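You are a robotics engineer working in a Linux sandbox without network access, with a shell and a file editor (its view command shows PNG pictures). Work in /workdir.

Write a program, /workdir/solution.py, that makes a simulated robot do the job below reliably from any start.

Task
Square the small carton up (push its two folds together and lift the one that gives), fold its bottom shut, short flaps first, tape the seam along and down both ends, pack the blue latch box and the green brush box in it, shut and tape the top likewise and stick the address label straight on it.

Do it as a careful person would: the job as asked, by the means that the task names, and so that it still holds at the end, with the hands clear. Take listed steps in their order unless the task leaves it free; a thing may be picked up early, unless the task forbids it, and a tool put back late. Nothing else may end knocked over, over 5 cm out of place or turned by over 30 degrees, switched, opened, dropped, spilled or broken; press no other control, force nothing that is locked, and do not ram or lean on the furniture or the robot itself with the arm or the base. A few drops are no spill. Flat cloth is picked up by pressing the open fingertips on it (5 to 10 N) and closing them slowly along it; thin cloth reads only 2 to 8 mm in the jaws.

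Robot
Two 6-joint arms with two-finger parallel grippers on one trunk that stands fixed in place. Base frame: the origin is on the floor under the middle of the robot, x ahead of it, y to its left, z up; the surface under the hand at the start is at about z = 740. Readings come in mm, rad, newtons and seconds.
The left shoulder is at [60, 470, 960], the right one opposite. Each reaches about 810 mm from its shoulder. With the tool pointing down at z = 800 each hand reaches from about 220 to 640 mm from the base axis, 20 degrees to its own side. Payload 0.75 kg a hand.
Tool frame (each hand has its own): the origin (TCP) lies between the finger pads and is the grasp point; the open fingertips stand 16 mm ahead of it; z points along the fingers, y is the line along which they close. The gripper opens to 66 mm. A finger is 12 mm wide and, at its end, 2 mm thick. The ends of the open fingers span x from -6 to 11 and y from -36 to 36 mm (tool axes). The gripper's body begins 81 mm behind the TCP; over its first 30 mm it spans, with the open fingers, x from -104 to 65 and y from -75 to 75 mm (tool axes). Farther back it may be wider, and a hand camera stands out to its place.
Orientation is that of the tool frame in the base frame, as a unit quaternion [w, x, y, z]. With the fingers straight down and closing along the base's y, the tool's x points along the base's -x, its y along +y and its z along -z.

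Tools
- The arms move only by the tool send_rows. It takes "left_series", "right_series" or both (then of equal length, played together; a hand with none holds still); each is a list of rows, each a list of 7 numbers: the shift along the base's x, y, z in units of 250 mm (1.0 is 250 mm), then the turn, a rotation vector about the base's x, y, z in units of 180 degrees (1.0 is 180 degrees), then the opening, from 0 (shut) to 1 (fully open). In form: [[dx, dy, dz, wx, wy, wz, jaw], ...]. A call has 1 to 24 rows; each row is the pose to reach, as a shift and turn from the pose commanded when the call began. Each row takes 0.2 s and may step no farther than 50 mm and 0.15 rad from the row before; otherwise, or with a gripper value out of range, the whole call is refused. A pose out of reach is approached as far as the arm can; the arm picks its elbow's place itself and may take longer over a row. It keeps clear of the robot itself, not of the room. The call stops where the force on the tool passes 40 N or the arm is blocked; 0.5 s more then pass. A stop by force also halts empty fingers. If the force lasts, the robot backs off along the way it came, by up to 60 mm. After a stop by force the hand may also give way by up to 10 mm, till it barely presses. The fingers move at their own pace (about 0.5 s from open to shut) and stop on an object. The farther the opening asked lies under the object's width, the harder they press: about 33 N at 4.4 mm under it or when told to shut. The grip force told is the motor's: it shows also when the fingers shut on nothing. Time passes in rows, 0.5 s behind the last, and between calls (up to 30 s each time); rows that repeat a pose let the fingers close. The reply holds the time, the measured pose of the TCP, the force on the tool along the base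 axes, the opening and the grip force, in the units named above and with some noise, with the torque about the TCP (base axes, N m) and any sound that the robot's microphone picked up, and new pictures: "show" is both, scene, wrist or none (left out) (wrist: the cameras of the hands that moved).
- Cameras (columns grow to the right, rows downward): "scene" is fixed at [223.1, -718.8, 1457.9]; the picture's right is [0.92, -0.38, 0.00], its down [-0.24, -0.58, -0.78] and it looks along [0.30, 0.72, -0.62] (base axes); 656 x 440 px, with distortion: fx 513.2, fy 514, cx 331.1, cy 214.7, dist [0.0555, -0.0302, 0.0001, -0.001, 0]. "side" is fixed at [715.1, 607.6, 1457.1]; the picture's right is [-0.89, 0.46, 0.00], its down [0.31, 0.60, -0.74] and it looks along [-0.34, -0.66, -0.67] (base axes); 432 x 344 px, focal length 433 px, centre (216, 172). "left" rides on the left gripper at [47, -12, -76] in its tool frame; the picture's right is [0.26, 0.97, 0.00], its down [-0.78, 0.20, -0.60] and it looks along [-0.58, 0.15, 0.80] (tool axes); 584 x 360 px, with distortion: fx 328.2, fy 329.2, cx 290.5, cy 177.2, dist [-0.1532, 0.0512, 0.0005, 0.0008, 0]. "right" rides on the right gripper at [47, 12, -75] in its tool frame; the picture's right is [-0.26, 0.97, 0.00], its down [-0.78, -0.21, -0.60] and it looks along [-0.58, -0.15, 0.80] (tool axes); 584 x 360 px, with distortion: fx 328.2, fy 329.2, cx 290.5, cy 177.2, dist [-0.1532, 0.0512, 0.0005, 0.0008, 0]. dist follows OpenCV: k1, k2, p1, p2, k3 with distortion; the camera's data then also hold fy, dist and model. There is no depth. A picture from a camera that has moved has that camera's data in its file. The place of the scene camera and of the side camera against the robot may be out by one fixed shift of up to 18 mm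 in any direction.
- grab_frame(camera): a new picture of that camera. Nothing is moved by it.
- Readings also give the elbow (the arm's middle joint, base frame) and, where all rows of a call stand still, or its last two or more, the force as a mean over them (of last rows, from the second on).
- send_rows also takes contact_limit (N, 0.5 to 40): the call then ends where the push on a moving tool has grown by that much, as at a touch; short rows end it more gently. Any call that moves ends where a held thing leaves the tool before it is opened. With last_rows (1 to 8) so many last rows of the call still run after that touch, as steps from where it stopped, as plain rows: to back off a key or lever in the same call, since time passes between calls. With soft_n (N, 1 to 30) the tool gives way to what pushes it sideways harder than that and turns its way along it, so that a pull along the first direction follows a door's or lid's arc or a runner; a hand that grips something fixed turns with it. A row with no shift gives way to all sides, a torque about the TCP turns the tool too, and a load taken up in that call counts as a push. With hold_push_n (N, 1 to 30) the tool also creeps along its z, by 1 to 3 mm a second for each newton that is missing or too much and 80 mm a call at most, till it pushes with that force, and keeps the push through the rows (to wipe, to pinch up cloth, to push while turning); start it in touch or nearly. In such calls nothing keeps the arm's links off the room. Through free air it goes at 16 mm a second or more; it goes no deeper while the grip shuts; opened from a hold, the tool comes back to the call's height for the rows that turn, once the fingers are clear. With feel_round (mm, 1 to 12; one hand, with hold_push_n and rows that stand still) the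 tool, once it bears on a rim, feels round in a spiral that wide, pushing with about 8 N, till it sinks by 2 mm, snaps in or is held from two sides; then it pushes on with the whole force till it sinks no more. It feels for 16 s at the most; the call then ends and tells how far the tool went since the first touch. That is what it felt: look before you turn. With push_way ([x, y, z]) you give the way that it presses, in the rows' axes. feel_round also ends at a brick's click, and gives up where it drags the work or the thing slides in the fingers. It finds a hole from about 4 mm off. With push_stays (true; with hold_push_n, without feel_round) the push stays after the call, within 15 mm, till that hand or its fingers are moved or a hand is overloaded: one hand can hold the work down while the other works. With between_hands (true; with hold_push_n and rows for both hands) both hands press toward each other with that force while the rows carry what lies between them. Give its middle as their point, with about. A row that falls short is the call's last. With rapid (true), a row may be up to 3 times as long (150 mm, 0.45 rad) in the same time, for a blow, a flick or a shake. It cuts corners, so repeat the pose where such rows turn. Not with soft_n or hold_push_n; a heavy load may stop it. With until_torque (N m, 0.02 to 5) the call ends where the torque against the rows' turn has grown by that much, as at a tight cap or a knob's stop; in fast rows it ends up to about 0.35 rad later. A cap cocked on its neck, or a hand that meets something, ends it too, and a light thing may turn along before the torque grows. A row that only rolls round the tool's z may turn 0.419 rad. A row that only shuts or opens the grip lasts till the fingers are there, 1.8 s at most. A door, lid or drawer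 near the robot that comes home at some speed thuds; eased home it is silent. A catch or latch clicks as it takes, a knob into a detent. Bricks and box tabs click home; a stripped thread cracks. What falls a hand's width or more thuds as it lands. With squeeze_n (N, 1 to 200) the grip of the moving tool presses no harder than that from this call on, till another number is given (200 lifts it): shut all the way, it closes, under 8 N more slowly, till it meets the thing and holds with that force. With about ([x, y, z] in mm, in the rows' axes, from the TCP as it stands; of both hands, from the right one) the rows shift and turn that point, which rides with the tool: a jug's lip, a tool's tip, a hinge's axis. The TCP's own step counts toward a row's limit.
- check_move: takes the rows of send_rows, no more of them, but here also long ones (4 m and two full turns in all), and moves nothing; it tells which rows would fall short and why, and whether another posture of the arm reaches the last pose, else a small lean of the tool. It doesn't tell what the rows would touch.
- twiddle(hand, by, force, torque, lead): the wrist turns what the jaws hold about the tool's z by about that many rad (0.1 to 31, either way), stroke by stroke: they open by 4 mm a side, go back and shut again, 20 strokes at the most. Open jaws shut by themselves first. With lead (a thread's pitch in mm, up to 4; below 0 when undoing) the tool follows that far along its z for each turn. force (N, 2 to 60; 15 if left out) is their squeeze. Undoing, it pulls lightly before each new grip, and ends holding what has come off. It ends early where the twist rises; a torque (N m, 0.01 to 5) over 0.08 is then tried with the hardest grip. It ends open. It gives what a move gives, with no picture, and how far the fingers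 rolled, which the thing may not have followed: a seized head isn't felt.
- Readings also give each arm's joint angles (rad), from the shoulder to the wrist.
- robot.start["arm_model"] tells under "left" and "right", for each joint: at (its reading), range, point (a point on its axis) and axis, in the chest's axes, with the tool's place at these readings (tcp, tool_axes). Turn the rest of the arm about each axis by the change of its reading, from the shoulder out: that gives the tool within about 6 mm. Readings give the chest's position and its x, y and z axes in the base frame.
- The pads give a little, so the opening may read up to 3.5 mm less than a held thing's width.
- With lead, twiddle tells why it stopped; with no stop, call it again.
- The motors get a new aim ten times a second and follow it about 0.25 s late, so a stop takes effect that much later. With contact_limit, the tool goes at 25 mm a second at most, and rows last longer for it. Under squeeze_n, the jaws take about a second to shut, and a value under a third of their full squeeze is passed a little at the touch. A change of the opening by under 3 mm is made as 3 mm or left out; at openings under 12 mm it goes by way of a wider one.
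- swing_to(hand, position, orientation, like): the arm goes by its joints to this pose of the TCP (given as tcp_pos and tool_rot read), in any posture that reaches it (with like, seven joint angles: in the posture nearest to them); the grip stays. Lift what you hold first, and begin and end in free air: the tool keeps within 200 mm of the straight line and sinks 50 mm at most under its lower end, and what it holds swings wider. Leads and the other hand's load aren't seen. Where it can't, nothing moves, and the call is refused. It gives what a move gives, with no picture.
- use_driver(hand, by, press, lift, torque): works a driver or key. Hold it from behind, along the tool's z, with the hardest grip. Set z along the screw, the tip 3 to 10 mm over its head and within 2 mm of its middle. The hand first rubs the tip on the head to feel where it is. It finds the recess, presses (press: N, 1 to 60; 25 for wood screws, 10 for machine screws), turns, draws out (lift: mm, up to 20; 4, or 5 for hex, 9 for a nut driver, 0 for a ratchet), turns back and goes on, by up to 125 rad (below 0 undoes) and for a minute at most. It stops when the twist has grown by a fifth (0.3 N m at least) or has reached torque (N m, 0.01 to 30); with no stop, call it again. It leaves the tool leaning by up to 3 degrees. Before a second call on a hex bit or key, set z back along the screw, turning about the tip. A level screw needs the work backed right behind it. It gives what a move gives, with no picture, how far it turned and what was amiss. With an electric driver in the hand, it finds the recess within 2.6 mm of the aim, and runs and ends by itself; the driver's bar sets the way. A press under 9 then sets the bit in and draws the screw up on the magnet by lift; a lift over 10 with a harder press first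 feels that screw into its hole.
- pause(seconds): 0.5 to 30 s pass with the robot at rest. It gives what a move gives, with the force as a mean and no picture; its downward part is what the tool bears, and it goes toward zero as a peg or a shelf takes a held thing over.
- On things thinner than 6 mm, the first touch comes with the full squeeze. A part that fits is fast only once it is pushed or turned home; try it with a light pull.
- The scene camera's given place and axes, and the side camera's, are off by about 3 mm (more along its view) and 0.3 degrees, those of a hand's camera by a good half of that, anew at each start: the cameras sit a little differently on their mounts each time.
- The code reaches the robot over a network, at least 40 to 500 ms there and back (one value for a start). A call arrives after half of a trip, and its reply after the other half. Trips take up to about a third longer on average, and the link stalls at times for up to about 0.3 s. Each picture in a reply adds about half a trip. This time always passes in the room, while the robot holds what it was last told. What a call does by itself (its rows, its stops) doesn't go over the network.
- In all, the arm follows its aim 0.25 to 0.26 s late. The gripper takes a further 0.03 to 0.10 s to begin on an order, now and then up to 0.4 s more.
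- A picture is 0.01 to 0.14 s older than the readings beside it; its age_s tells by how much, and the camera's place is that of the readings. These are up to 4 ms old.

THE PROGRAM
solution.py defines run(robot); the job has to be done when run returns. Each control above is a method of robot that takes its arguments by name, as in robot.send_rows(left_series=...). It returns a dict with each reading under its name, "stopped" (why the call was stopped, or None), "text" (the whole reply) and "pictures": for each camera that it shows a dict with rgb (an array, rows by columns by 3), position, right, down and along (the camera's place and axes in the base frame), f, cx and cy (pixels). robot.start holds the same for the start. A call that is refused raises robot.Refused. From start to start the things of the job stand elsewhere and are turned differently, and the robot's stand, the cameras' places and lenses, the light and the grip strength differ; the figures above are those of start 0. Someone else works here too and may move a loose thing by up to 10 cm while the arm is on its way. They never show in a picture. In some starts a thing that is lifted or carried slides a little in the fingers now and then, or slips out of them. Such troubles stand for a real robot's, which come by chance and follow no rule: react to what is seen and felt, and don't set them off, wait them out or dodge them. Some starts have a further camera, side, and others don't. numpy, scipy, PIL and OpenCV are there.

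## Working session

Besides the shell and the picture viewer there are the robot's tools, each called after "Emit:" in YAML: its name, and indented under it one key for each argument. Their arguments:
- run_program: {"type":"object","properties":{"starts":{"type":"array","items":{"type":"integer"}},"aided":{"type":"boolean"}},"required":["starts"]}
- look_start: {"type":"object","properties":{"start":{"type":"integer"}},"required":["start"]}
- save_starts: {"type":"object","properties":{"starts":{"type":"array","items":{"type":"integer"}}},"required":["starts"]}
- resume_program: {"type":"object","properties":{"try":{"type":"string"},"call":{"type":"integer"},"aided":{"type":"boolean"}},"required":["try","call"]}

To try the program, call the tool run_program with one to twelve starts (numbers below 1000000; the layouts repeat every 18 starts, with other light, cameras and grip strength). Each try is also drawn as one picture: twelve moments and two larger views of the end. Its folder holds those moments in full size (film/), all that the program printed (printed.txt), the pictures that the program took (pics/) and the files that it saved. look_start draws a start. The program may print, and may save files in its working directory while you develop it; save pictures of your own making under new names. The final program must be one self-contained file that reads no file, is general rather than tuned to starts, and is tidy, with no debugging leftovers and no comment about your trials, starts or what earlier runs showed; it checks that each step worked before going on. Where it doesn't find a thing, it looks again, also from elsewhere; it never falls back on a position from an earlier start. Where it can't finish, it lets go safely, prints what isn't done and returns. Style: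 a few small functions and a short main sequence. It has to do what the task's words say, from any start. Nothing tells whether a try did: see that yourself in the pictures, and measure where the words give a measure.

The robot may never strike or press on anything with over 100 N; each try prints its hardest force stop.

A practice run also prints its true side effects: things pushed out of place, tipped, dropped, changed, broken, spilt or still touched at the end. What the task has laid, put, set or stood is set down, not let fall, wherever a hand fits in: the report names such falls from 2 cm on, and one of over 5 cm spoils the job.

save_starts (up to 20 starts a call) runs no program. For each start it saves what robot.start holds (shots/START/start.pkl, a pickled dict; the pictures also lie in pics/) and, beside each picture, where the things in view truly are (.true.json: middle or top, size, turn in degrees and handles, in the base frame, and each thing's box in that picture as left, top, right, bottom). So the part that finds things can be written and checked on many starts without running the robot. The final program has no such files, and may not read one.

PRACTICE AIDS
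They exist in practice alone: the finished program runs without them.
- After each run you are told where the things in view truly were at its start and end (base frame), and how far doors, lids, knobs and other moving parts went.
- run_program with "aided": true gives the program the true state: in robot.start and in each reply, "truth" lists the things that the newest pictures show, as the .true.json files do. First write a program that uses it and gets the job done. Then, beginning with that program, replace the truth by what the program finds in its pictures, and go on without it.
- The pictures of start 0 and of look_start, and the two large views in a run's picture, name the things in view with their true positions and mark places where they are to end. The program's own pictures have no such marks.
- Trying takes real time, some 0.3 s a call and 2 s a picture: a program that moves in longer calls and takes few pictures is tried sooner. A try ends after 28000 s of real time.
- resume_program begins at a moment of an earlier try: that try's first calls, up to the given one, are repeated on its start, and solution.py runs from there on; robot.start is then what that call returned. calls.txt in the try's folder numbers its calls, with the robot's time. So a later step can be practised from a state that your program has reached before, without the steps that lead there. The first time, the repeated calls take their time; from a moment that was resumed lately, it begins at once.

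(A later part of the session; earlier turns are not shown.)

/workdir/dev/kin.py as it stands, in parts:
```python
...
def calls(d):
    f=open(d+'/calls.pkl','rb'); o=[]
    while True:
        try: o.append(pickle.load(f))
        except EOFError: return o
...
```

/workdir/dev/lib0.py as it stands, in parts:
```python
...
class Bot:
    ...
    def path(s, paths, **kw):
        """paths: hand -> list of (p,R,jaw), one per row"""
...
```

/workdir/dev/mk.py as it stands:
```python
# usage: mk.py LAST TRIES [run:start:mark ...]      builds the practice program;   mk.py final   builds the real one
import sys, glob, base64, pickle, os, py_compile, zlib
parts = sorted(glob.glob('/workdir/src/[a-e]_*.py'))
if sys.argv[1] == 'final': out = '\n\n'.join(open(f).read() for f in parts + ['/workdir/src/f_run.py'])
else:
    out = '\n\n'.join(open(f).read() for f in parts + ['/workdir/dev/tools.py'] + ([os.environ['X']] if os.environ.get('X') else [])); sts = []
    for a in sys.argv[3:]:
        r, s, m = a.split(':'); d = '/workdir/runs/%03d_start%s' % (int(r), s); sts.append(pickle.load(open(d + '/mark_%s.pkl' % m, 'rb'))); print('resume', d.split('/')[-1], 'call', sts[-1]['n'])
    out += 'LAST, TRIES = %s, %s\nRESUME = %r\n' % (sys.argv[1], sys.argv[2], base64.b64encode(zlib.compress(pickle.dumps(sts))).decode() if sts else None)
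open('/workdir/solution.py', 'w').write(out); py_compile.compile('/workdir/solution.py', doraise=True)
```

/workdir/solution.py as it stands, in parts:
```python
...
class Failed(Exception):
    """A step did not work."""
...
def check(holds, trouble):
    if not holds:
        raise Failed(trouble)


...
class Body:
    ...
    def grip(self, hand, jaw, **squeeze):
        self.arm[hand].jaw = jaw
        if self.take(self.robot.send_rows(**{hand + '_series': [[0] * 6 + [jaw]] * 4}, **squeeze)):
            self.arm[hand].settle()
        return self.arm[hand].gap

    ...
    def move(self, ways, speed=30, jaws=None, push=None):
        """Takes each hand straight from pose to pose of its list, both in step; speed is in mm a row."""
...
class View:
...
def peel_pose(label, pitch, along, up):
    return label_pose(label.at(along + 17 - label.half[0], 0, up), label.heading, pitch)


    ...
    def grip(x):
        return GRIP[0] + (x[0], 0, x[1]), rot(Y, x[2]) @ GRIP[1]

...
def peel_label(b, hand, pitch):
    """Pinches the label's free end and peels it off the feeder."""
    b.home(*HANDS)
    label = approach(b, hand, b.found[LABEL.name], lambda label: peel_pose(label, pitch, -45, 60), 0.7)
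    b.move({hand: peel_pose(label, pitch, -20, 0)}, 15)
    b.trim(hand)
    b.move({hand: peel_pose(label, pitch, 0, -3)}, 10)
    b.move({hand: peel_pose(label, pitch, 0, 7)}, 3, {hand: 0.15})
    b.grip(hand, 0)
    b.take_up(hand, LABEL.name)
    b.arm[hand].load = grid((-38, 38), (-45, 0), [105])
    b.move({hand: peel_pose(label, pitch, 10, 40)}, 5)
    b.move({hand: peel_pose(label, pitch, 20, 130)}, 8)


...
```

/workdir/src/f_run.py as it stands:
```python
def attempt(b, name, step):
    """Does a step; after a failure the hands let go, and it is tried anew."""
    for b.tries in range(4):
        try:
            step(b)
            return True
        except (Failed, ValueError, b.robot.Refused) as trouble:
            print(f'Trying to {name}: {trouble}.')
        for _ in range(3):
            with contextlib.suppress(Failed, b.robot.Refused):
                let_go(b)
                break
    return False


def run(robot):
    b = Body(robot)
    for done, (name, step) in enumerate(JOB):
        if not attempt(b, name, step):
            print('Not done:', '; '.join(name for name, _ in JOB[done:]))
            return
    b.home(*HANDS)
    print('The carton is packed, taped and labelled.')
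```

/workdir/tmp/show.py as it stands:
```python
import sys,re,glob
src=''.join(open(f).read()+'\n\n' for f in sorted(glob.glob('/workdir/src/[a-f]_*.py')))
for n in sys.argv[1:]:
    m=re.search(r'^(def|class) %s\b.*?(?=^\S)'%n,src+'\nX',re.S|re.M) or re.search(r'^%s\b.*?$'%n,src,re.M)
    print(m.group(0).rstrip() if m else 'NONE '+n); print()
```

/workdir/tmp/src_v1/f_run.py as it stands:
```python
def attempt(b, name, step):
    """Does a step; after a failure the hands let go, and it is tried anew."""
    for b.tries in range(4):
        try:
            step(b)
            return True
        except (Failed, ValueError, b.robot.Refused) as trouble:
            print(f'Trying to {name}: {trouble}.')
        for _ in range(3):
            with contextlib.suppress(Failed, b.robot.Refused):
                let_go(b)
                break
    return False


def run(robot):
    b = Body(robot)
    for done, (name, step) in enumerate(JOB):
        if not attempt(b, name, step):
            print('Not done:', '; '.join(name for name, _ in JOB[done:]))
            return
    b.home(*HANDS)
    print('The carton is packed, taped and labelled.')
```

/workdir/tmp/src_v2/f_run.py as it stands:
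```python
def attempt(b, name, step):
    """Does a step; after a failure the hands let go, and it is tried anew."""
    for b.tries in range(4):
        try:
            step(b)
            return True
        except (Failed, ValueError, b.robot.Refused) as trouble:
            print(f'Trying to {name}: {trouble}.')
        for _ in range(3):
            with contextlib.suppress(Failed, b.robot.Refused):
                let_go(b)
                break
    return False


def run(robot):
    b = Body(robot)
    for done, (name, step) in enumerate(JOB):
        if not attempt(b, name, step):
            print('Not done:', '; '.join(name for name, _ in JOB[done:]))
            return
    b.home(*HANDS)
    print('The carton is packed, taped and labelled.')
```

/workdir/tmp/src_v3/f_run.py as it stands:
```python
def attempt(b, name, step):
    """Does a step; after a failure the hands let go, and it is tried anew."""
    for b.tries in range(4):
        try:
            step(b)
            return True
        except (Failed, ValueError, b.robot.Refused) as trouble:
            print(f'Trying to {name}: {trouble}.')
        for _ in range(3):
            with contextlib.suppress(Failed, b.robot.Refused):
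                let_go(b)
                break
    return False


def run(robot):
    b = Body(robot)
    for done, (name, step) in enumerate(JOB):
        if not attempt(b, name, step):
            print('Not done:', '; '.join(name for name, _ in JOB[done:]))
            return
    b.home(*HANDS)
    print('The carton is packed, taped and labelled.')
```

```bash
cd /workdir; for s in 254 256; do ls runs/077_start$s/pics | grep png | tail -22 | tr '\n' ' '; echo; done; python3 - <<'E'
import glob,cv2,numpy as np
ims=[]
for s in (254,256):
    fs=sorted(glob.glob(f'runs/077_start{s}/pics/*.png'))
    n=[int(f.split('/')[-1][:3]) for f in fs]
    i=max(k for k in range(1,len(n)) if n[k]-n[k-1]>30)
    for f in fs[i-2:i+6]:
        im=cv2.resize(cv2.imread(f),(380,234),interpolation=cv2.INTER_AREA); cv2.putText(im,f'{s} '+f.split('/')[-1],(4,16),0,.55,(0,0,255),2); ims.append(im)
cv2.imwrite('tmp/a.png',np.vstack([np.hstack(ims[i:i+4]) for i in range(0,16,4)]))
E
python3 tmp/show.py peel_pose lay_pose plan_label peeling_room labelling_poses; grep -n "^LABEL\|^STUCK" src/b_sight.py; tail -75 runs/077_start256/calls.txt | awk '{printf "%s:%s%s ", $1,$2,($4=="send_rows"?"":"*")}'
```

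```text
844_right.png 887_left.png 889_left.png 891_left.png 900_left.png 901_right.png 905_right.png 908_right.png 910_right.png 912_right.png 923_left.png 924_right.png 928_right.png 931_right.png 933_right.png 935_right.png 945_left.png 946_right.png 951_right.png 954_right.png 956_right.png 958_right.png 
626_left.png 665_right.png 667_right.png 669_right.png 678_left.png 679_right.png 683_left.png 687_left.png 689_left.png 691_left.png 700_left.png 701_right.png 707_left.png 711_left.png 713_left.png 715_left.png 725_left.png 726_right.png 731_left.png 735_left.png 737_left.png 739_left.png 
def peel_pose(label, pitch, along, up):
    return label_pose(label.at(along + 17 - label.half[0], 0, up), label.heading, pitch)

def lay_pose(carton, hand, along, up):
    s = SIDE[hand]
    return label_pose(carton.at(s * along, 35 * s, TOP + up), carton.heading + 90 + 90 * s, 22)

def plan_label(b):
    """The hand that takes the label, and its pitch."""
    def margins(option):
        poses = (peel_pose(b.found[LABEL.name], option[1], *p) for p in ((0, 0), (20, 130)))
        return (b.room(option[0], pose, 46, [LABEL.name, 'feeder', CARTON]) for pose in poses)

    return best(itertools.product(HANDS, (55, 62, 48)), margins, 8)[0]

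def peeling_room(b, carton, pitch):
    """Between the shut carton and the hand that reaches for the label."""
    return bounds(bent(carton, 90, 90, 90, 90, 90)).distance(hull(peel_pose(b.found[LABEL.name], pitch, -20, 0), 46))

def labelling_poses(carton, hand):
    yield from ((hand, lay_pose(carton, hand, *p), 10) for p in ((25, 65), (39, 7), (150, 60)))
    yield from ((OTHER[hand], dab_pose(carton, hand, along), 0) for along in (-40, 48))

102:LABEL = Kind('label', 'paper/table grey tan', plain(114, 76, 814.6, 815), 815, 240, like=['leaflet'])
103:STUCK = Kind('stuck label', 'white/tan orange', plain(114, 76, ON_BOTTOM + 52.4, ON_BOTTOM + 52.8), ON_BOTTOM + 52.6, 300)
611:1543.5 612:1544.8 613:1547.2 614:1549.5 615:1550.9 616:1553.2 617:1558.4 618:1563.4 619:1563.5* 620:1563.7* 621:1568.8 622:1574.0 623:1574.0* 624:1576.1 625:1579.3 626:1582.2 627:1582.3* 628:1584.9 629:1585.0* 630:1588.8 631:1588.9* 632:1590.5 633:1591.9 634:1594.7 635:1600.1 636:1601.4 637:1603.8 638:1606.0 639:1610.2 640:1610.3* 641:1610.5* 642:1615.1 643:1620.3 644:1621.6 645:1623.0 646:1624.4 647:1624.4* 648:1626.5 649:1629.7 650:1632.7 651:1632.7* 652:1635.3 653:1635.4* 654:1639.2 655:1639.3* 656:1640.9 657:1642.3 658:1645.1 659:1650.5 660:1651.8 661:1654.2 662:1656.4 663:1660.6 664:1660.7* 665:1660.8* 666:1665.4 667:1670.6 668:1672.0 669:1673.4 670:1673.4* 671:1675.5 672:1679.2 673:1682.2 674:1682.3* 675:1684.9 676:1685.0* 677:1688.9 678:1689.1* 679:1690.8 680:1692.1 681:1694.9 682:1700.3 683:1701.7 684:1704.0 685:1706.2 
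```

View /workdir/tmp/a.png

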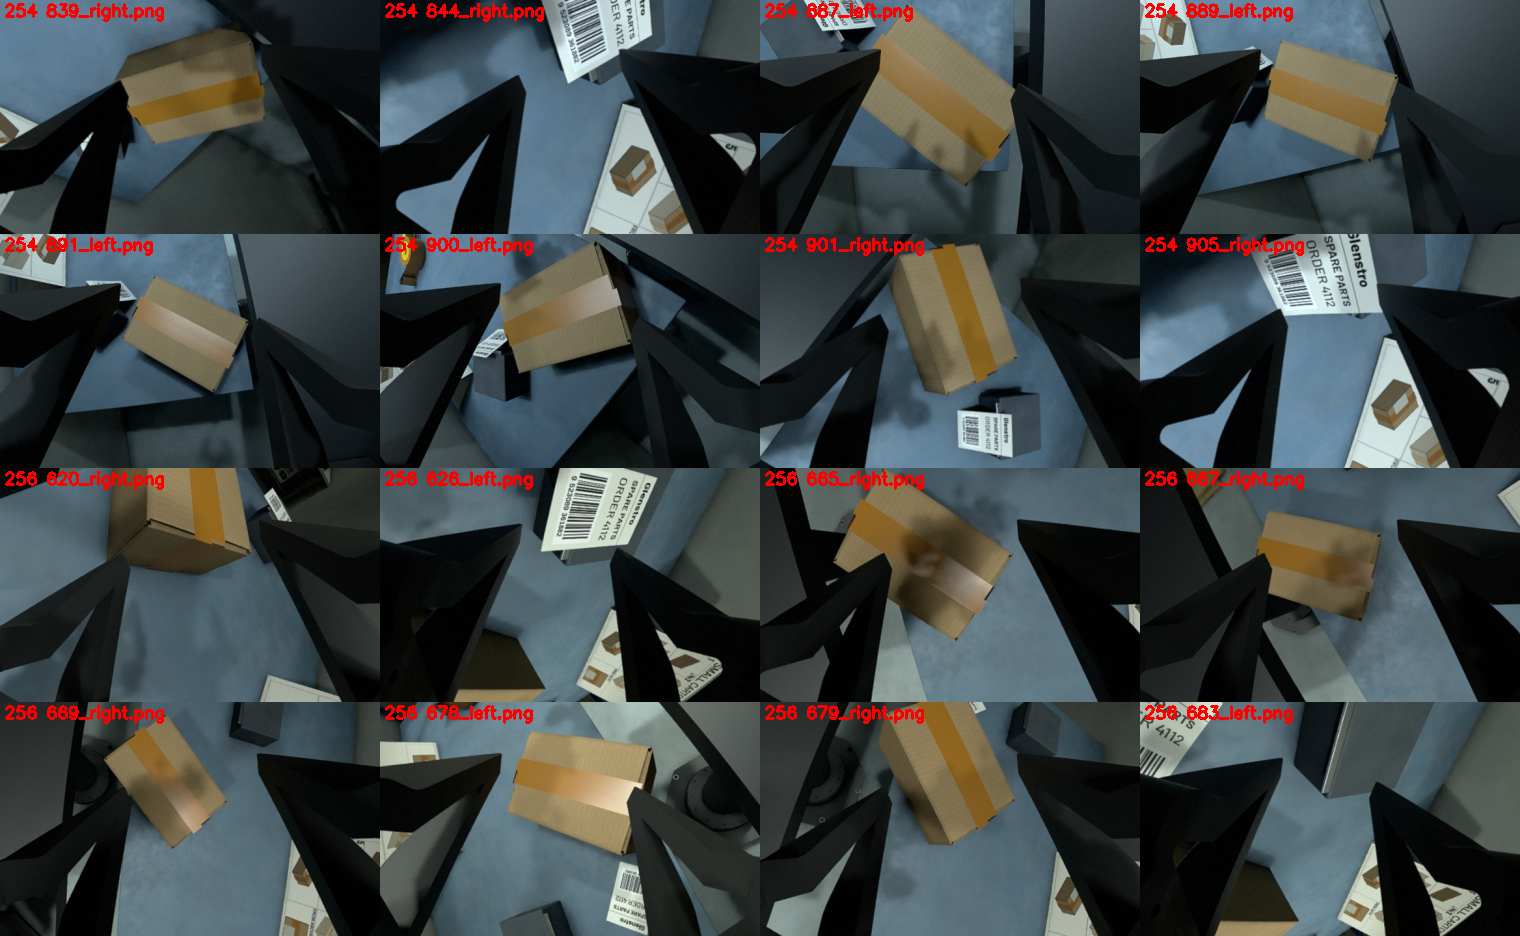

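```bash
cd /workdir; python3 - <<'E'
for s in (254,256,255,253,247,230,249):
    L=[l.split() for l in open(f'runs/077_start{s}/calls.txt') if l[0].isdigit()]
    g=[i for i,l in enumerate(L) if l[3]=='grab_frame']
    k=max(k for k in range(1,len(g)) if g[k]-g[k-1]>30)
    t=[float(l[1]) for l in L[g[k-1]:g[k]]]
    print(s,L[g[k-1]][0],' '.join('%.1f'%(b-a) for a,b in zip(t,t[1:])))
E
python3 tmp/show.py label_pose; grep -l "held thing left" -r runs/*/log.txt 2>/dev/null | wc -l; grep -h -i "label has slipped" -r runs/*/printed.txt | sort | uniq -c
```

```text
254 780 2.4 1.5 1.6 2.0 2.1 1.6 2.7 3.6 5.4 5.1 2.3 1.4 1.7 1.5 4.1 4.0 1.5 1.4 1.5 2.1 2.2 2.1 1.7 2.2 1.8 1.7 2.3 1.4 1.7 3.2 2.3 4.5 1.8 1.7 2.3 2.0 1.7 2.2 2.1 3.5 3.4
256 568 2.4 1.3 1.9 2.0 0.8 2.2 3.5 4.0 4.0 2.2 4.0 4.0 1.3 1.5 2.0 2.2 1.7 1.6 2.2 1.9 1.6 2.1 1.4 2.0 3.2 2.3 3.4 3.4 1.8 1.5 2.2 1.8 1.5 2.2 2.0 3.8 3.7
255 490 2.8 1.7 1.8 2.1 2.3 1.9 2.8 3.9 3.9 3.6 2.5 1.6 1.6 1.6 4.3 4.4 1.7 1.7 2.3 2.4 2.1 1.8 2.5 2.0 1.9 2.5 1.6 1.9 3.4 2.5 3.6 3.5 2.0 1.9 2.4 2.1 1.8 2.4 2.3 4.0 3.9
253 554 2.6 1.9 2.0 1.7 2.6 3.7 3.8 3.6 2.3 1.6 1.4 4.0 4.0 1.5 1.4 2.0 2.3 1.8 1.6 2.3 1.8 1.6 2.2 1.5 1.6 3.2 2.3 3.4 3.4 1.9 1.6 2.2 2.0 1.6 2.2 2.3 3.8 3.6
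247 520 2.4 1.4 1.3 1.8 2.2 1.5 2.6 3.6 3.8 3.6 2.1 4.0 3.7 1.3 1.5 2.0 2.1 1.9 1.8 2.1 1.8 1.6 2.2 1.3 1.4 3.2 2.1 3.4 3.2 1.8 1.5 2.2 1.8 1.5 2.2 2.0 4.1 3.4
230 511 2.5 1.4 1.9 2.1 6.2 2.7 3.7 4.1 4.2 2.2 1.5 1.4 4.1 4.1 1.4 2.1 2.5 1.9 1.6 2.4 1.9 1.6 2.3 1.4 1.7 3.3 2.3 4.0 3.3 1.8 1.7 2.2 1.9 1.7 2.3 2.1 4.2 3.2
249 487 2.8 1.8 1.7 2.1 2.4 2.0 3.0 3.9 4.3 4.2 2.5 1.7 4.4 4.3 1.7 2.3 2.6 2.2 1.9 2.5 2.1 1.9 2.6 1.7 2.0 3.5 2.5 3.7 3.9 2.1 2.0 2.5 2.4 1.9 2.6 2.3 4.3 4.2
def label_pose(point, heading, pitch):
    """Pinching the label's end, with a finger above it and one below."""
    return tip(point, leaning(-flat(heading), 90 - pitch, Z))

91
```

```bash
cd /workdir; python3 - <<'E'
import glob,cv2,numpy as np
ims=[]
for s in (254,256,255,253,247,230):
    fs=sorted(glob.glob(f'runs/077_start{s}/pics/*.png'))
    n=[int(f.split('/')[-1][:3]) for f in fs]
    i=max(k for k in range(1,len(n)) if n[k]-n[k-1]>30)
    f=fs[i-1]; im=cv2.imread(f); cv2.putText(im,f'{s} '+f.split('/')[-1],(4,16),0,.55,(0,0,255),2); ims.append(im)
cv2.imwrite('tmp/b.png',np.vstack([np.hstack(ims[i:i+3]) for i in range(0,6,3)]))
E
```

```text
(no output)
```

View /workdir/tmp/b.png

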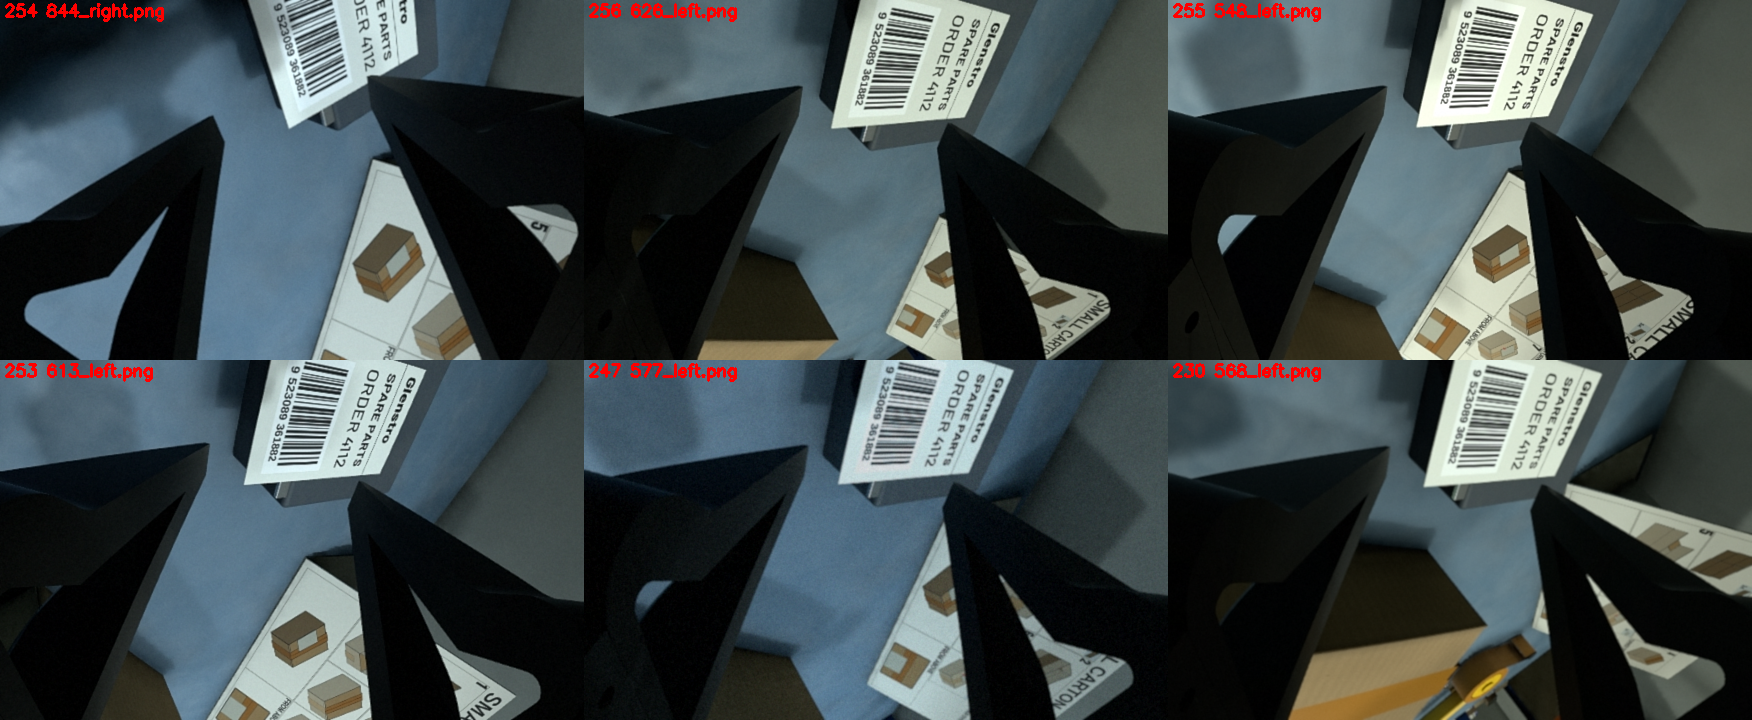

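```bash
cd /workdir; f=$(grep -l "stick the label" runs/06*/log.txt runs/05*/log.txt | tail -3); for x in $f; do echo $x; grep -A32 "stick the label" $x | cut -c1-170 | sed -n 6,26p; done | head -60
cat > tmp/e3.py <<'E'
import sys; sys.path.insert(0,'/workdir/dev'); from ed import *
sub(E_, '''    b.move({hand: peel_pose(label, pitch, 0, 7)}, 3, {hand: 0.15})
    b.grip(hand, 0)
''', '''    for up in (7, 10, 13):
        b.move({hand: peel_pose(label, pitch, 0, up)}, 3, {hand: 0.15})
        if b.grip(hand, 0) < 1.5:
            break
    else:
        raise Failed('the fingers do not shut on the label')
''')
E
python3 tmp/e3.py; python3 dev/mk.py final; cp solution.py tmp/final_v5.py
```

```text
runs/058_start89/log.txt
#532 1328s m peel_label:1834 L(601 109 811) e(-1 0 -1) F(1 0 0) g47 w88 b[90 ? 90 90] t[96 ? 90 90] c(392 -97 792) h137 z+1
#533 1330s m peel_label:1835 L(602 108 822) e(0 0 0) F(1 0 0) g10 w88 b[90 ? 90 90] t[96 ? 90 90] c(392 -97 792) h137 z+1
#534 1331s g peel_label:1836 L(605 106 828) e(3 -3 6) F(7 -5 0) g2 w88 b[90 ? 90 90] t[96 ? 90 90] c(392 -97 792) h137 z+1
#535 1334s m peel_label:1838 L(609 103 855) e(0 0 0) F(1 0 -1) g0 w88 b[90 ? 90 90] t[96 ? 90 90] c(392 -97 792) h137 z+1
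#536 1337s m peel_label:1839 L(616 96 944) e(-1 -1 -1) F(5 -2 0) g0 w88 b[90 ? 90 90] t[96 ? 90 90] c(392 -97 792) h137 z+1
#538 1348s t stick_label:1854 L(386 -41 964) e(-1 1 -2) F(-1 3 -1) g0 w88 b[90 ? 90 90] t[96 ? 90 90] c(392 -97 792) h137 z+1
#539 1350s m stick_label:1855 L(399 -50 908) e(0 1 -3) F(0 0 -1) g0 w88 b[90 ? 90 90] t[96 ? 90 90] c(392 -97 792) h137 z+1
#541 1355s m stick_label:1857 L(389 -41 851) e(0 1 -2) F(-1 1 -1) g0 w88 b[90 ? 90 90] t[96 ? 90 90] c(392 -97 792) h137 z+1
#542 1359s t stick_label:1858 R(441 -94 911) e(-2 -2 -5) F(2 2 -1) g0 w88 b[90 ? 90 90] t[96 ? 90 90] c(392 -97 792) h137 z+1
#545 1364s m dab:1846 R(444 -98 859) e(-2 -2 -5) F(-1 -2 -2) g0 w88 b[90 ? 90 90] t[96 ? 90 90] c(392 -97 792) h137 z+1
#546 1366s m dab:1847 R(445 -96 850) e(-1 0 4) F(-8 -6 11) g0 w88 b[90 ? 90 90] t[96 ? 90 90] c(393 -95 792) h137 z+1
#547 1368s m lift:1850 R(445 -97 866) e(-1 -1 -2) F(-4 -2 -2) g0 w88 b[90 ? 90 90] t[96 ? 90 90] c(393 -96 792) h137 z+1
#548 1369s m dab:1846 R(427 -79 862) e(-1 0 -3) F(0 -1 0) g0 w88 b[90 ? 90 90] t[96 ? 90 90] c(393 -96 792) h137 z+1
#549 1372s m dab:1847 R(427 -79 850) e(-1 -1 4) F(-7 -7 13) g0 w88 b[90 ? 90 90] t[96 ? 90 90] c(394 -94 792) h138 z+1
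#550 1373s m lift:1850 R(427 -79 866) e(-1 0 -3) F(3 3 0) g0 w88 b[90 ? 90 90] t[96 ? 90 90] c(394 -94 792) h138 z+1
#551 1375s m dab:1846 R(415 -69 863) e(-1 -1 -2) F(2 0 1) g0 w88 b[90 ? 90 90] t[96 ? 90 90] c(394 -94 792) h138 z+1
#552 1377s m dab:1847 R(415 -69 851) e(-2 -1 4) F(-5 -5 12) g0 w88 b[90 ? 90 90] t[96 ? 90 90] c(395 -94 792) h138 z+1
#553 1379s m stick_label:1864 L(392 -38 852) e(4 3 -4) F(2 -2 -3) g0 w88 b[90 ? 90 90] t[96 ? 90 90] c(395 -93 792) h138 z+1
#554 1380s g stick_label:1865 L(390 -41 852) e(1 1 -3) F(2 -2 -1) g10 w88 b[90 ? 90 90] t[96 ? 90 90] c(395 -93 792) h138 z+1
#555 1384s m stick_label:1866 L(362 -16 856) e(0 1 -2) F(0 0 -2) g10 w88 b[90 ? 90 90] t[96 ? 90 90] c(395 -93 792) h138 z+1
#556 1386s m stick_label:1867 L(308 35 905) e(0 1 -2) F(0 1 -2) g10 w88 b[90 ? 90 90] t[96 ? 90 90] c(395 -93 792) h138 z+1
runs/058_start90/log.txt
#592 1636s m peel_label:1834 L(506 226 813) e(1 0 1) F(0 0 0) g48 w88 b[90 ? ? 90] t[97 93 90 90] c(412 -117 792) h142 z+1
#593 1638s m peel_label:1835 L(506 226 822) e(1 0 0) F(0 0 -2) g10 w88 b[90 ? ? 90] t[97 93 90 90] c(412 -117 792) h142 z+1
#594 1640s g peel_label:1836 L(513 228 832) e(7 2 10) F(6 0 6) g0 w88 b[90 ? ? 90] t[97 93 90 90] c(412 -117 792) h142 z+1
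#595 1643s m peel_label:1838 L(516 228 854) e(2 -1 0) F(4 -3 0) g0 w88 b[90 ? ? 90] t[97 93 90 90] c(412 -117 792) h142 z+1
#596 1646s m peel_label:1839 L(525 231 945) e(1 -1 1) F(1 -1 -1) g0 w88 b[90 ? ? 90] t[97 93 90 90] c(412 -117 792) h142 z+1
#598 1653s t stick_label:1854 L(405 -58 965) e(1 1 -1) F(-2 3 0) g0 w88 b[90 ? ? 90] t[97 93 90 90] c(412 -117 792) h142 z+1
#599 1656s m stick_label:1855 L(417 -69 911) e(2 -1 0) F(0 -3 -1) g0 w88 b[90 ? ? 90] t[97 93 90 90] c(412 -117 792) h142 z+1
#600 1660s m stick_label:1857 L(405 -60 853) e(1 -1 0) F(-1 1 0) g0 w88 b[90 ? ? 90] t[97 93 90 90] c(411 -117 792) h142 z+1
#601 1664s t stick_label:1858 R(461 -102 911) e(-1 3 -6) F(0 0 -2) g0 w88 b[90 ? ? 90] t[97 93 90 90] c(411 -117 792) h142 z+1
#605 1672s m dab:1846 R(465 -109 862) e(-1 -1 -3) F(-1 -2 -1) g0 w88 b[90 ? ? 90] t[97 93 90 90] c(412 -117 792) h142 z+1
#606 1674s m dab:1847 R(466 -109 851) e(0 -1 5) F(-6 -5 9) g0 w88 b[90 ? ? 90] t[97 93 90 90] c(412 -117 792) h142 z+1
#607 1676s m lift:1850 R(468 -107 871) e(2 1 3) F(5 2 1) g0 w88 b[90 ? ? 90] t[97 93 90 90] c(412 -117 792) h142 z+1
#608 1678s m dab:1846 R(447 -93 865) e(0 0 0) F(4 3 1) g0 w88 b[90 ? ? 90] t[97 93 90 90] c(412 -117 792) h142 z+1
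#609 1681s m dab:1847 R(447 -93 851) e(0 0 5) F(-4 -4 11) g0 w88 b[90 ? ? 90] t[97 93 90 90] c(413 -116 792) h142 z+1
#610 1683s m lift:1850 R(449 -92 872) e(2 1 3) F(4 2 1) g0 w88 b[90 ? ? 90] t[97 93 90 90] c(413 -116 792) h142 z+1
#611 1685s m dab:1846 R(436 -84 864) e(1 -1 0) F(-1 -1 -1) g0 w88 b[90 ? ? 90] t[97 93 90 90] c(413 -116 792) h142 z+1
#612 1687s m dab:1847 R(435 -84 851) e(0 0 5) F(-5 -5 8) g0 w88 b[90 ? ? 90] t[97 93 90 90] c(414 -115 792) h142 z+1
#613 1689s m stick_label:1864 L(408 -58 853) e(3 1 -2) F(1 0 -3) g0 w88 b[90 ? ? 90] t[97 93 90 90] c(414 -115 792) h142 z+1
#614 1691s g stick_label:1865 L(406 -59 854) e(2 0 -1) F(-1 1 0) g10 w88 b[90 ? ? 90] t[97 93 90 90] c(414 -115 792) h142 z+1
#615 1694s m stick_label:1866 L(376 -37 857) e(0 0 -2) F(0 -2 0) g10 w88 b[90 ? ? 90] t[97 93 90 90] c(414 -115 792) h142 z+1
#616 1696s m stick_label:1867 L(318 9 907) e(1 -1 1) F(0 -1 -1) g10 w88 b[90 ? ? 90] t[97 93 90 90] c(414 -115 792) h142 z+1
runs/058_start91/log.txt
#555 1429s m peel_label:1834 L(441 218 811) e(0 1 -1) F(-2 2 0) g47 w88 b[? ? 90 90] t[95 95 90 90] c(377 -100 792) h136 z+1
  #556 STOP row 6 (left hand): the held thing left the tool; the commanded pose is now the 
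#557 1432s m peel_label:1835 L(442 217 822) e(1 -1 0) F(4 -4 0) g10 w88 b[? ? 90 90] t[95 95 90 90] c(377 -100 792) h136 z+1
#558 1434s g peel_label:1836 L(447 218 829) e(5 0 7) F(2 2 9) g2 w88 b[? ? 90 90] t[95 95 90 90] c(377 -100 792) h136 z+1
#559 1437s m peel_label:1838 L(450 222 852) e(0 1 -3) F(1 0 -2) g0 w88 b[90 ? ? 90] t[95 95 90 90] c(377 -100 792) h135 z+1
#560 1441s m peel_label:1839 L(459 226 942) e(-1 1 -3) F(-1 1 -1) g0 w88 b[90 ? ? 90] t[95 95 90 90] c(377 -100 792) h135 z+1
#562 1448s t stick_label:1854 L(371 -44 963) e(-1 1 -3) F(-1 1 -1) g0 w88 b[90 ? 90 90] t[95 95 90 90] c(377 -100 792) h136 z+1
#563 1450s m stick_label:1855 L(383 -54 909) e(0 1 -3) F(0 -1 -1) g0 w88 b[90 ? 90 90] t[95 95 90 90] c(377 -100 792) h136 z+1
#566 1457s m stick_label:1857 L(372 -46 853) e(-1 0 0) F(-1 0 0) g0 w88 b[90 ? 90 90] t[95 95 90 90] c(377 -99 792) h136 z+1
#567 1462s t stick_label:1858 R(424 -100 912) e(-2 -2 -4) F(2 1 0) g0 w88 b[90 ? 90 90] t[95 95 90 90] c(377 -99 792) h136 z+1
#570 1467s m dab:1846 R(429 -101 861) e(-1 0 -4) F(-2 -1 -2) g0 w88 b[90 ? 90 90] t[95 95 90 90] c(377 -99 792) h136 z+1
#571 1469s m dab:1847 R(429 -101 848) e(-1 0 1) F(-3 -3 12) g0 w88 b[90 ? 90 90] t[95 95 90 90] c(379 -98 792) h136 z+1
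#572 1471s m lift:1850 R(431 -100 867) e(1 1 -1) F(-1 -2 -1) g0 w88 b[90 ? 90 90] t[95 95 90 90] c(379 -98 792) h136 z+1
#573 1473s m dab:1846 R(412 -83 862) e(0 0 -2) F(1 1 0) g0 w88 b[90 ? 90 90] t[95 95 90 90] c(379 -98 792) h136 z+1
#574 1475s m dab:1847 R(411 -85 847) e(-1 -1 1) F(-5 -4 10) g0 w88 b[90 ? 90 90] t[95 95 90 90] c(379 -98 792) h136 z+1
```

```bash
cd /workdir; grep -h " g peel_label" runs/*/log.txt | grep -o " g[0-9]* " | sort | uniq -c; grep -h -B1 " g peel_label" runs/*/log.txt | grep STOP | cut -c1-140 | head -5; sed -i 's/if b.grip(hand, 0) < 1.5:/if b.grip(hand, 0) < 3.5:/' src/e_job.py; python3 dev/mk.py final; cp solution.py tmp/final_v5.py; python3 tmp/show.py peel_label
```

```text
     55  g 
     24  g0 
      6  g1 
      1  g10 
     13  g2 
      5  g3 
      2  g4 
      2  g5 
      2  g6 
def peel_label(b, hand, pitch):
    """Pinches the label's free end and peels it off the feeder."""
    b.home(*HANDS)
    label = approach(b, hand, b.found[LABEL.name], lambda label: peel_pose(label, pitch, -45, 60), 0.7)
    b.move({hand: peel_pose(label, pitch, -20, 0)}, 15)
    b.trim(hand)
    b.move({hand: peel_pose(label, pitch, 0, -3)}, 10)
    for up in (7, 10, 13):
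        b.move({hand: peel_pose(label, pitch, 0, up)}, 3, {hand: 0.15})
        if b.grip(hand, 0) < 3.5:
            break
    else:
        raise Failed('the fingers do not shut on the label')
    b.take_up(hand, LABEL.name)
    b.arm[hand].load = grid((-38, 38), (-45, 0), [105])
    b.move({hand: peel_pose(label, pitch, 10, 40)}, 5)
    b.move({hand: peel_pose(label, pitch, 20, 130)}, 8)
```

```bash
cd /workdir; cat > tmp/e4.py <<'E'
import sys; sys.path.insert(0,'/workdir/dev'); from ed import *
sub(E_, '''    for up in (7, 10, 13):
        b.move({hand: peel_pose(label, pitch, 0, up)}, 3, {hand: 0.15})
        if b.grip(hand, 0) < 3.5:
            break
    else:
        raise Failed('the fingers do not shut on the label')
''', '''    b.move({hand: peel_pose(label, pitch, 0, 7)}, 3, {hand: 0.15})
    for up in (10, 13, 16):
        if b.grip(hand, 0) < 1.5:
            break
        b.move({hand: peel_pose(label, pitch, 0, up)}, 3)
    check(b.arm[hand].gap < 4, 'the fingers do not shut on the label')
''')
E
python3 tmp/e4.py; python3 dev/mk.py final; cp solution.py tmp/final_v5.py; diff tmp/final_v4.py solution.py
```

```text
2066c2066,2070
<     b.grip(hand, 0)
---
>     for up in (10, 13, 16):
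>         if b.grip(hand, 0) < 1.5:
>             break
>         b.move({hand: peel_pose(label, pitch, 0, up)}, 3)
>     check(b.arm[hand].gap < 4, 'the fingers do not shut on the label')
```

Emit:
run_program:
  starts: [257,258,259,260,261,262,263,264,265,266]

```text
start 257: the program ran to its end; ended at 1357 s after 530 calls; force stops 1, the hardest at 40 N; side effects: none; picture: runs/078_start257/film.png
truly, at the start (base frame, mm): small carton middle [435.0, -81.0, 742.0], turned -98.0 degrees; blue latch box middle [351.0, 107.0, 760.0], turned 63.0 degrees; small carton inside top [391.0, -75.0, 818.0], turned -98.0 degrees; green brush box middle [364.0, 261.0, 756.0], turned 37.0 degrees; address label middle [586.0, 214.0, 815.0], turned -84.0 degrees; small carton back bottom flap middle [326.0, -218.0, 751.0], turned to 0.0 degrees (shut 90.0, open 0.0); small carton front bottom flap middle [347.0, -69.0, 742.0], turned to 0.0 degrees (shut 90.0, open 0.0); small carton left bottom flap middle [355.0, -35.0, 748.0], turned to 0.0 degrees (shut 90.0, open 0.0); small carton back wall middle [414.0, -230.0, 751.0], turned to 178.0 degrees (shut 90.0, open 0.0); small carton right bottom flap middle [325.0, -253.0, 744.0], turned to -0.0 degrees (shut 90.0, open 0.0); small carton left wall middle [440.0, -47.0, 748.0], turned to 2.0 degrees (shut 90.0, open 0.0); small carton right wall middle [409.0, -265.0, 744.0], turned to 2.0 degrees (shut 90.0, open 0.0); small carton back top flap middle [502.0, -242.0, 751.0], turned to 0.0 degrees (shut 90.0, open 0.0); small carton front top flap middle [523.0, -94.0, 742.0], turned to 0.0 degrees (shut 90.0, open 0.0); small carton left top flap middle [524.0, -58.0, 748.0], turned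 to 0.0 degrees (shut 90.0, open 0.0); small carton right top flap middle [493.0, -276.0, 744.0], turned to -0.0 degrees (shut 90.0, open 0.0)
truly, at the end (base frame, mm): small carton middle [350.0, -148.0, 793.0], turned 135.0 degrees; blue latch box middle [422.0, -65.0, 767.0], turned 42.0 degrees; small carton inside top [404.0, -94.0, 748.0], turned 135.0 degrees; green brush box middle [375.0, -116.0, 763.0], turned 44.0 degrees; address label middle [432.0, -72.0, 845.0], turned -135.0 degrees; small carton front top flap middle [377.0, -121.0, 843.0], turned to 90.3 degrees (shut 90.0, open 0.0); small carton left top flap middle [454.0, -146.0, 837.0], turned to 93.8 degrees (shut 90.0, open 0.0); small carton left wall middle [481.0, -172.0, 792.0], turned to 88.3 degrees (shut 90.0, open 0.0); yellow tape gun middle [535.0, -470.0, 769.0], turned 5.0 degrees; small carton back top flap middle [429.0, -64.0, 843.0], turned to 90.5 degrees (shut 90.0, open 0.0); small carton front bottom flap middle [377.0, -121.0, 742.0], turned to 89.9 degrees (shut 90.0, open 0.0); small carton left bottom flap middle [454.0, -146.0, 746.0], turned to 89.7 degrees (shut 90.0, open 0.0); label feeder middle [611.0, 216.0, 777.0], turned -84.0 degrees; small carton back wall middle [456.0, -37.0, 792.0], turned to 91.7 degrees (shut 90.0, open 0.0); small carton back bottom flap middle [429.0, -64.0, 742.0], turned to 89.9 degrees (shut 90.0, open 0.0)
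truly, parts that move: small carton back bottom flap turns from 90 (shut) to 0 (open) degrees: 0 at the start, -68.1 to 90.6 on the way, 89.9 at the end; small carton front bottom flap turns from 90 (shut) to 0 (open) degrees: 0 at the start, -67.4 to 90.5 on the way, 89.9 at the end; small carton left bottom flap turns from 90 (shut) to 0 (open) degrees: 0 at the start, 0 to 165 on the way, 89.7 at the end; small carton back wall turns from 90 (shut) to 0 (open) degrees: 178 at the start, 45 to 178 on the way, 91.7 at the end; small carton right bottom flap turns from 90 (shut) to 0 (open) degrees: -0 at the start, -4.4 to 161.6 on the way, 89.7 at the end; small carton left wall turns from 90 (shut) to 0 (open) degrees: 2 at the start, 2 to 135 on the way, 88.3 at the end; small carton right wall turns from 90 (shut) to 0 (open) degrees: 2 at the start, 2 to 135 on the way, 88.3 at the end; small carton back top flap turns from 90 (shut) to 0 (open) degrees: 0 at the start, -66.9 to 90.5 on the way, 90.5 at the end
The carton is packed, taped and labelled.

start 258: the program ran to its end; ended at 1440 s after 544 calls; force stops 0; side effects: none; picture: runs/078_start258/film.png
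truly, at the start (base frame, mm): small carton middle [375.0, -117.0, 742.0], turned -64.0 degrees; blue latch box middle [442.0, 82.0, 760.0], turned -79.0 degrees; small carton inside top [334.0, -136.0, 818.0], turned -64.0 degrees; green brush box middle [310.0, 111.0, 756.0], turned 170.0 degrees; address label middle [581.0, 147.0, 815.0], turned -83.0 degrees; small carton left bottom flap middle [283.0, -122.0, 748.0], turned to 0.0 degrees (shut 90.0, open 0.0); small carton left wall middle [359.0, -85.0, 748.0], turned to 2.0 degrees (shut 90.0, open 0.0); small carton front bottom flap middle [295.0, -155.0, 742.0], turned to 0.0 degrees (shut 90.0, open 0.0); small carton left top flap middle [436.0, -48.0, 748.0], turned to 0.0 degrees (shut 90.0, open 0.0); small carton front top flap middle [454.0, -78.0, 742.0], turned to 0.0 degrees (shut 90.0, open 0.0); small carton back wall middle [440.0, -251.0, 751.0], turned to 178.0 degrees (shut 90.0, open 0.0); small carton back bottom flap middle [360.0, -290.0, 751.0], turned to 0.0 degrees (shut 90.0, open 0.0); small carton back top flap middle [520.0, -212.0, 751.0], turned to 0.0 degrees (shut 90.0, open 0.0); small carton right bottom flap middle [379.0, -320.0, 744.0], turned to -0.0 degrees (shut 90.0, open 0.0); label feeder middle [607.0, 150.0, 777.0], turned -83.0 degrees
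truly, at the end (base frame, mm): small carton middle [340.0, -156.0, 792.0], turned 134.0 degrees; blue latch box middle [417.0, -74.0, 767.0], turned 43.0 degrees; small carton inside top [395.0, -102.0, 748.0], turned 134.0 degrees; green brush box middle [364.0, -122.0, 763.0], turned -136.0 degrees; address label middle [418.0, -80.0, 845.0], turned -136.0 degrees; small carton front top flap middle [368.0, -129.0, 843.0], turned to 90.2 degrees (shut 90.0, open 0.0); small carton left top flap middle [443.0, -154.0, 836.0], turned to 95.0 degrees (shut 90.0, open 0.0); small carton left wall middle [471.0, -180.0, 792.0], turned to 87.5 degrees (shut 90.0, open 0.0); yellow tape gun middle [483.0, -550.0, 769.0], turned 17.0 degrees; small carton back top flap middle [418.0, -71.0, 843.0], turned to 90.4 degrees (shut 90.0, open 0.0); small carton front bottom flap middle [368.0, -129.0, 742.0], turned to 90.0 degrees (shut 90.0, open 0.0); small carton right top flap middle [343.0, -46.0, 837.0], turned to 93.7 degrees (shut 90.0, open 0.0); small carton left bottom flap middle [443.0, -154.0, 745.0], turned to 89.7 degrees (shut 90.0, open 0.0); small carton right wall middle [315.0, -20.0, 792.0], turned to 87.5 degrees (shut 90.0, open 0.0); small carton back wall middle [446.0, -44.0, 792.0], turned to 92.5 degrees (shut 90.0, open 0.0); small carton back bottom flap middle [418.0, -71.0, 742.0], turned to 90.0 degrees (shut 90.0, open 0.0)
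truly, parts that move: small carton left bottom flap turns from 90 (shut) to 0 (open) degrees: 0 at the start, 0 to 163.4 on the way, 89.7 at the end; small carton left wall turns from 90 (shut) to 0 (open) degrees: 2 at the start, 2 to 135 on the way, 87.5 at the end; small carton front bottom flap turns from 90 (shut) to 0 (open) degrees: 0 at the start, -63.1 to 90.4 on the way, 90 at the end; small carton left top flap turns from 90 (shut) to 0 (open) degrees: 0 at the start, 0 to 163.7 on the way, 95 at the end; small carton front top flap turns from 90 (shut) to 0 (open) degrees: 0 at the start, -68.4 to 90.5 on the way, 90.2 at the end; small carton back wall turns from 90 (shut) to 0 (open) degrees: 178 at the start, 45 to 178 on the way, 92.5 at the end; small carton back bottom flap turns from 90 (shut) to 0 (open) degrees: 0 at the start, -67.4 to 90.4 on the way, 90 at the end; small carton back top flap turns from 90 (shut) to 0 (open) degrees: 0 at the start, -65.8 to 90.4 on the way, 90.4 at the end
The carton is packed, taped and labelled.

start 259: the program ran to its end; ended at 1520 s after 572 calls; force stops 0; side effects: none; picture: runs/078_start259/film.png
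truly, at the start (base frame, mm): small carton middle [344.0, -228.0, 742.0], turned -85.0 degrees; blue latch box middle [321.0, -30.0, 760.0], turned 138.0 degrees; small carton inside top [300.0, -232.0, 818.0], turned -85.0 degrees; green brush box middle [317.0, 107.0, 756.0], turned 147.0 degrees; address label middle [446.0, 72.0, 815.0], turned -103.0 degrees; label feeder middle [472.0, 67.0, 777.0], turned -103.0 degrees; small carton back wall middle [356.0, -377.0, 751.0], turned to 178.0 degrees (shut 90.0, open 0.0); small carton back top flap middle [445.0, -370.0, 751.0], turned to 0.0 degrees (shut 90.0, open 0.0); small carton back bottom flap middle [268.0, -385.0, 751.0], turned to 0.0 degrees (shut 90.0, open 0.0); small carton left wall middle [341.0, -193.0, 748.0], turned to 2.0 degrees (shut 90.0, open 0.0); yellow tape gun middle [404.0, -572.0, 769.0], turned 28.0 degrees; small carton left top flap middle [426.0, -186.0, 748.0], turned to 0.0 degrees (shut 90.0, open 0.0); small carton front top flap middle [433.0, -221.0, 742.0], turned to 0.0 degrees (shut 90.0, open 0.0); small carton left bottom flap middle [257.0, -200.0, 748.0], turned to 0.0 degrees (shut 90.0, open 0.0); small carton front bottom flap middle [256.0, -235.0, 742.0], turned to 0.0 degrees (shut 90.0, open 0.0); carton leaflet middle [714.0, -306.0, 873.0], turned -85.0 degrees
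truly, at the end (base frame, mm): small carton middle [298.0, -193.0, 793.0], turned 143.0 degrees; small carton inside top [343.0, -132.0, 748.0], turned 143.0 degrees; green brush box middle [318.0, -159.0, 763.0], turned -127.0 degrees; address label middle [364.0, -103.0, 846.0], turned -127.0 degrees; small carton front top flap middle [320.0, -163.0, 843.0], turned to 90.2 degrees (shut 90.0, open 0.0); small carton left top flap middle [401.0, -175.0, 836.0], turned to 95.2 degrees (shut 90.0, open 0.0); small carton left wall middle [432.0, -197.0, 792.0], turned to 88.5 degrees (shut 90.0, open 0.0); small carton back top flap middle [364.0, -98.0, 843.0], turned to 90.5 degrees (shut 90.0, open 0.0); small carton right top flap middle [283.0, -86.0, 836.0], turned to 95.1 degrees (shut 90.0, open 0.0); yellow tape gun middle [427.0, -579.0, 769.0], turned 25.0 degrees; small carton front bottom flap middle [320.0, -163.0, 742.0], turned to 89.9 degrees (shut 90.0, open 0.0); small carton left bottom flap middle [401.0, -175.0, 745.0], turned to 89.7 degrees (shut 90.0, open 0.0); small carton right wall middle [252.0, -64.0, 792.0], turned to 88.5 degrees (shut 90.0, open 0.0); small carton back wall middle [386.0, -68.0, 792.0], turned to 91.5 degrees (shut 90.0, open 0.0); small carton back bottom flap middle [364.0, -99.0, 742.0], turned to 90.0 degrees (shut 90.0, open 0.0); label feeder middle [472.0, 67.0, 777.0], turned -103.0 degrees
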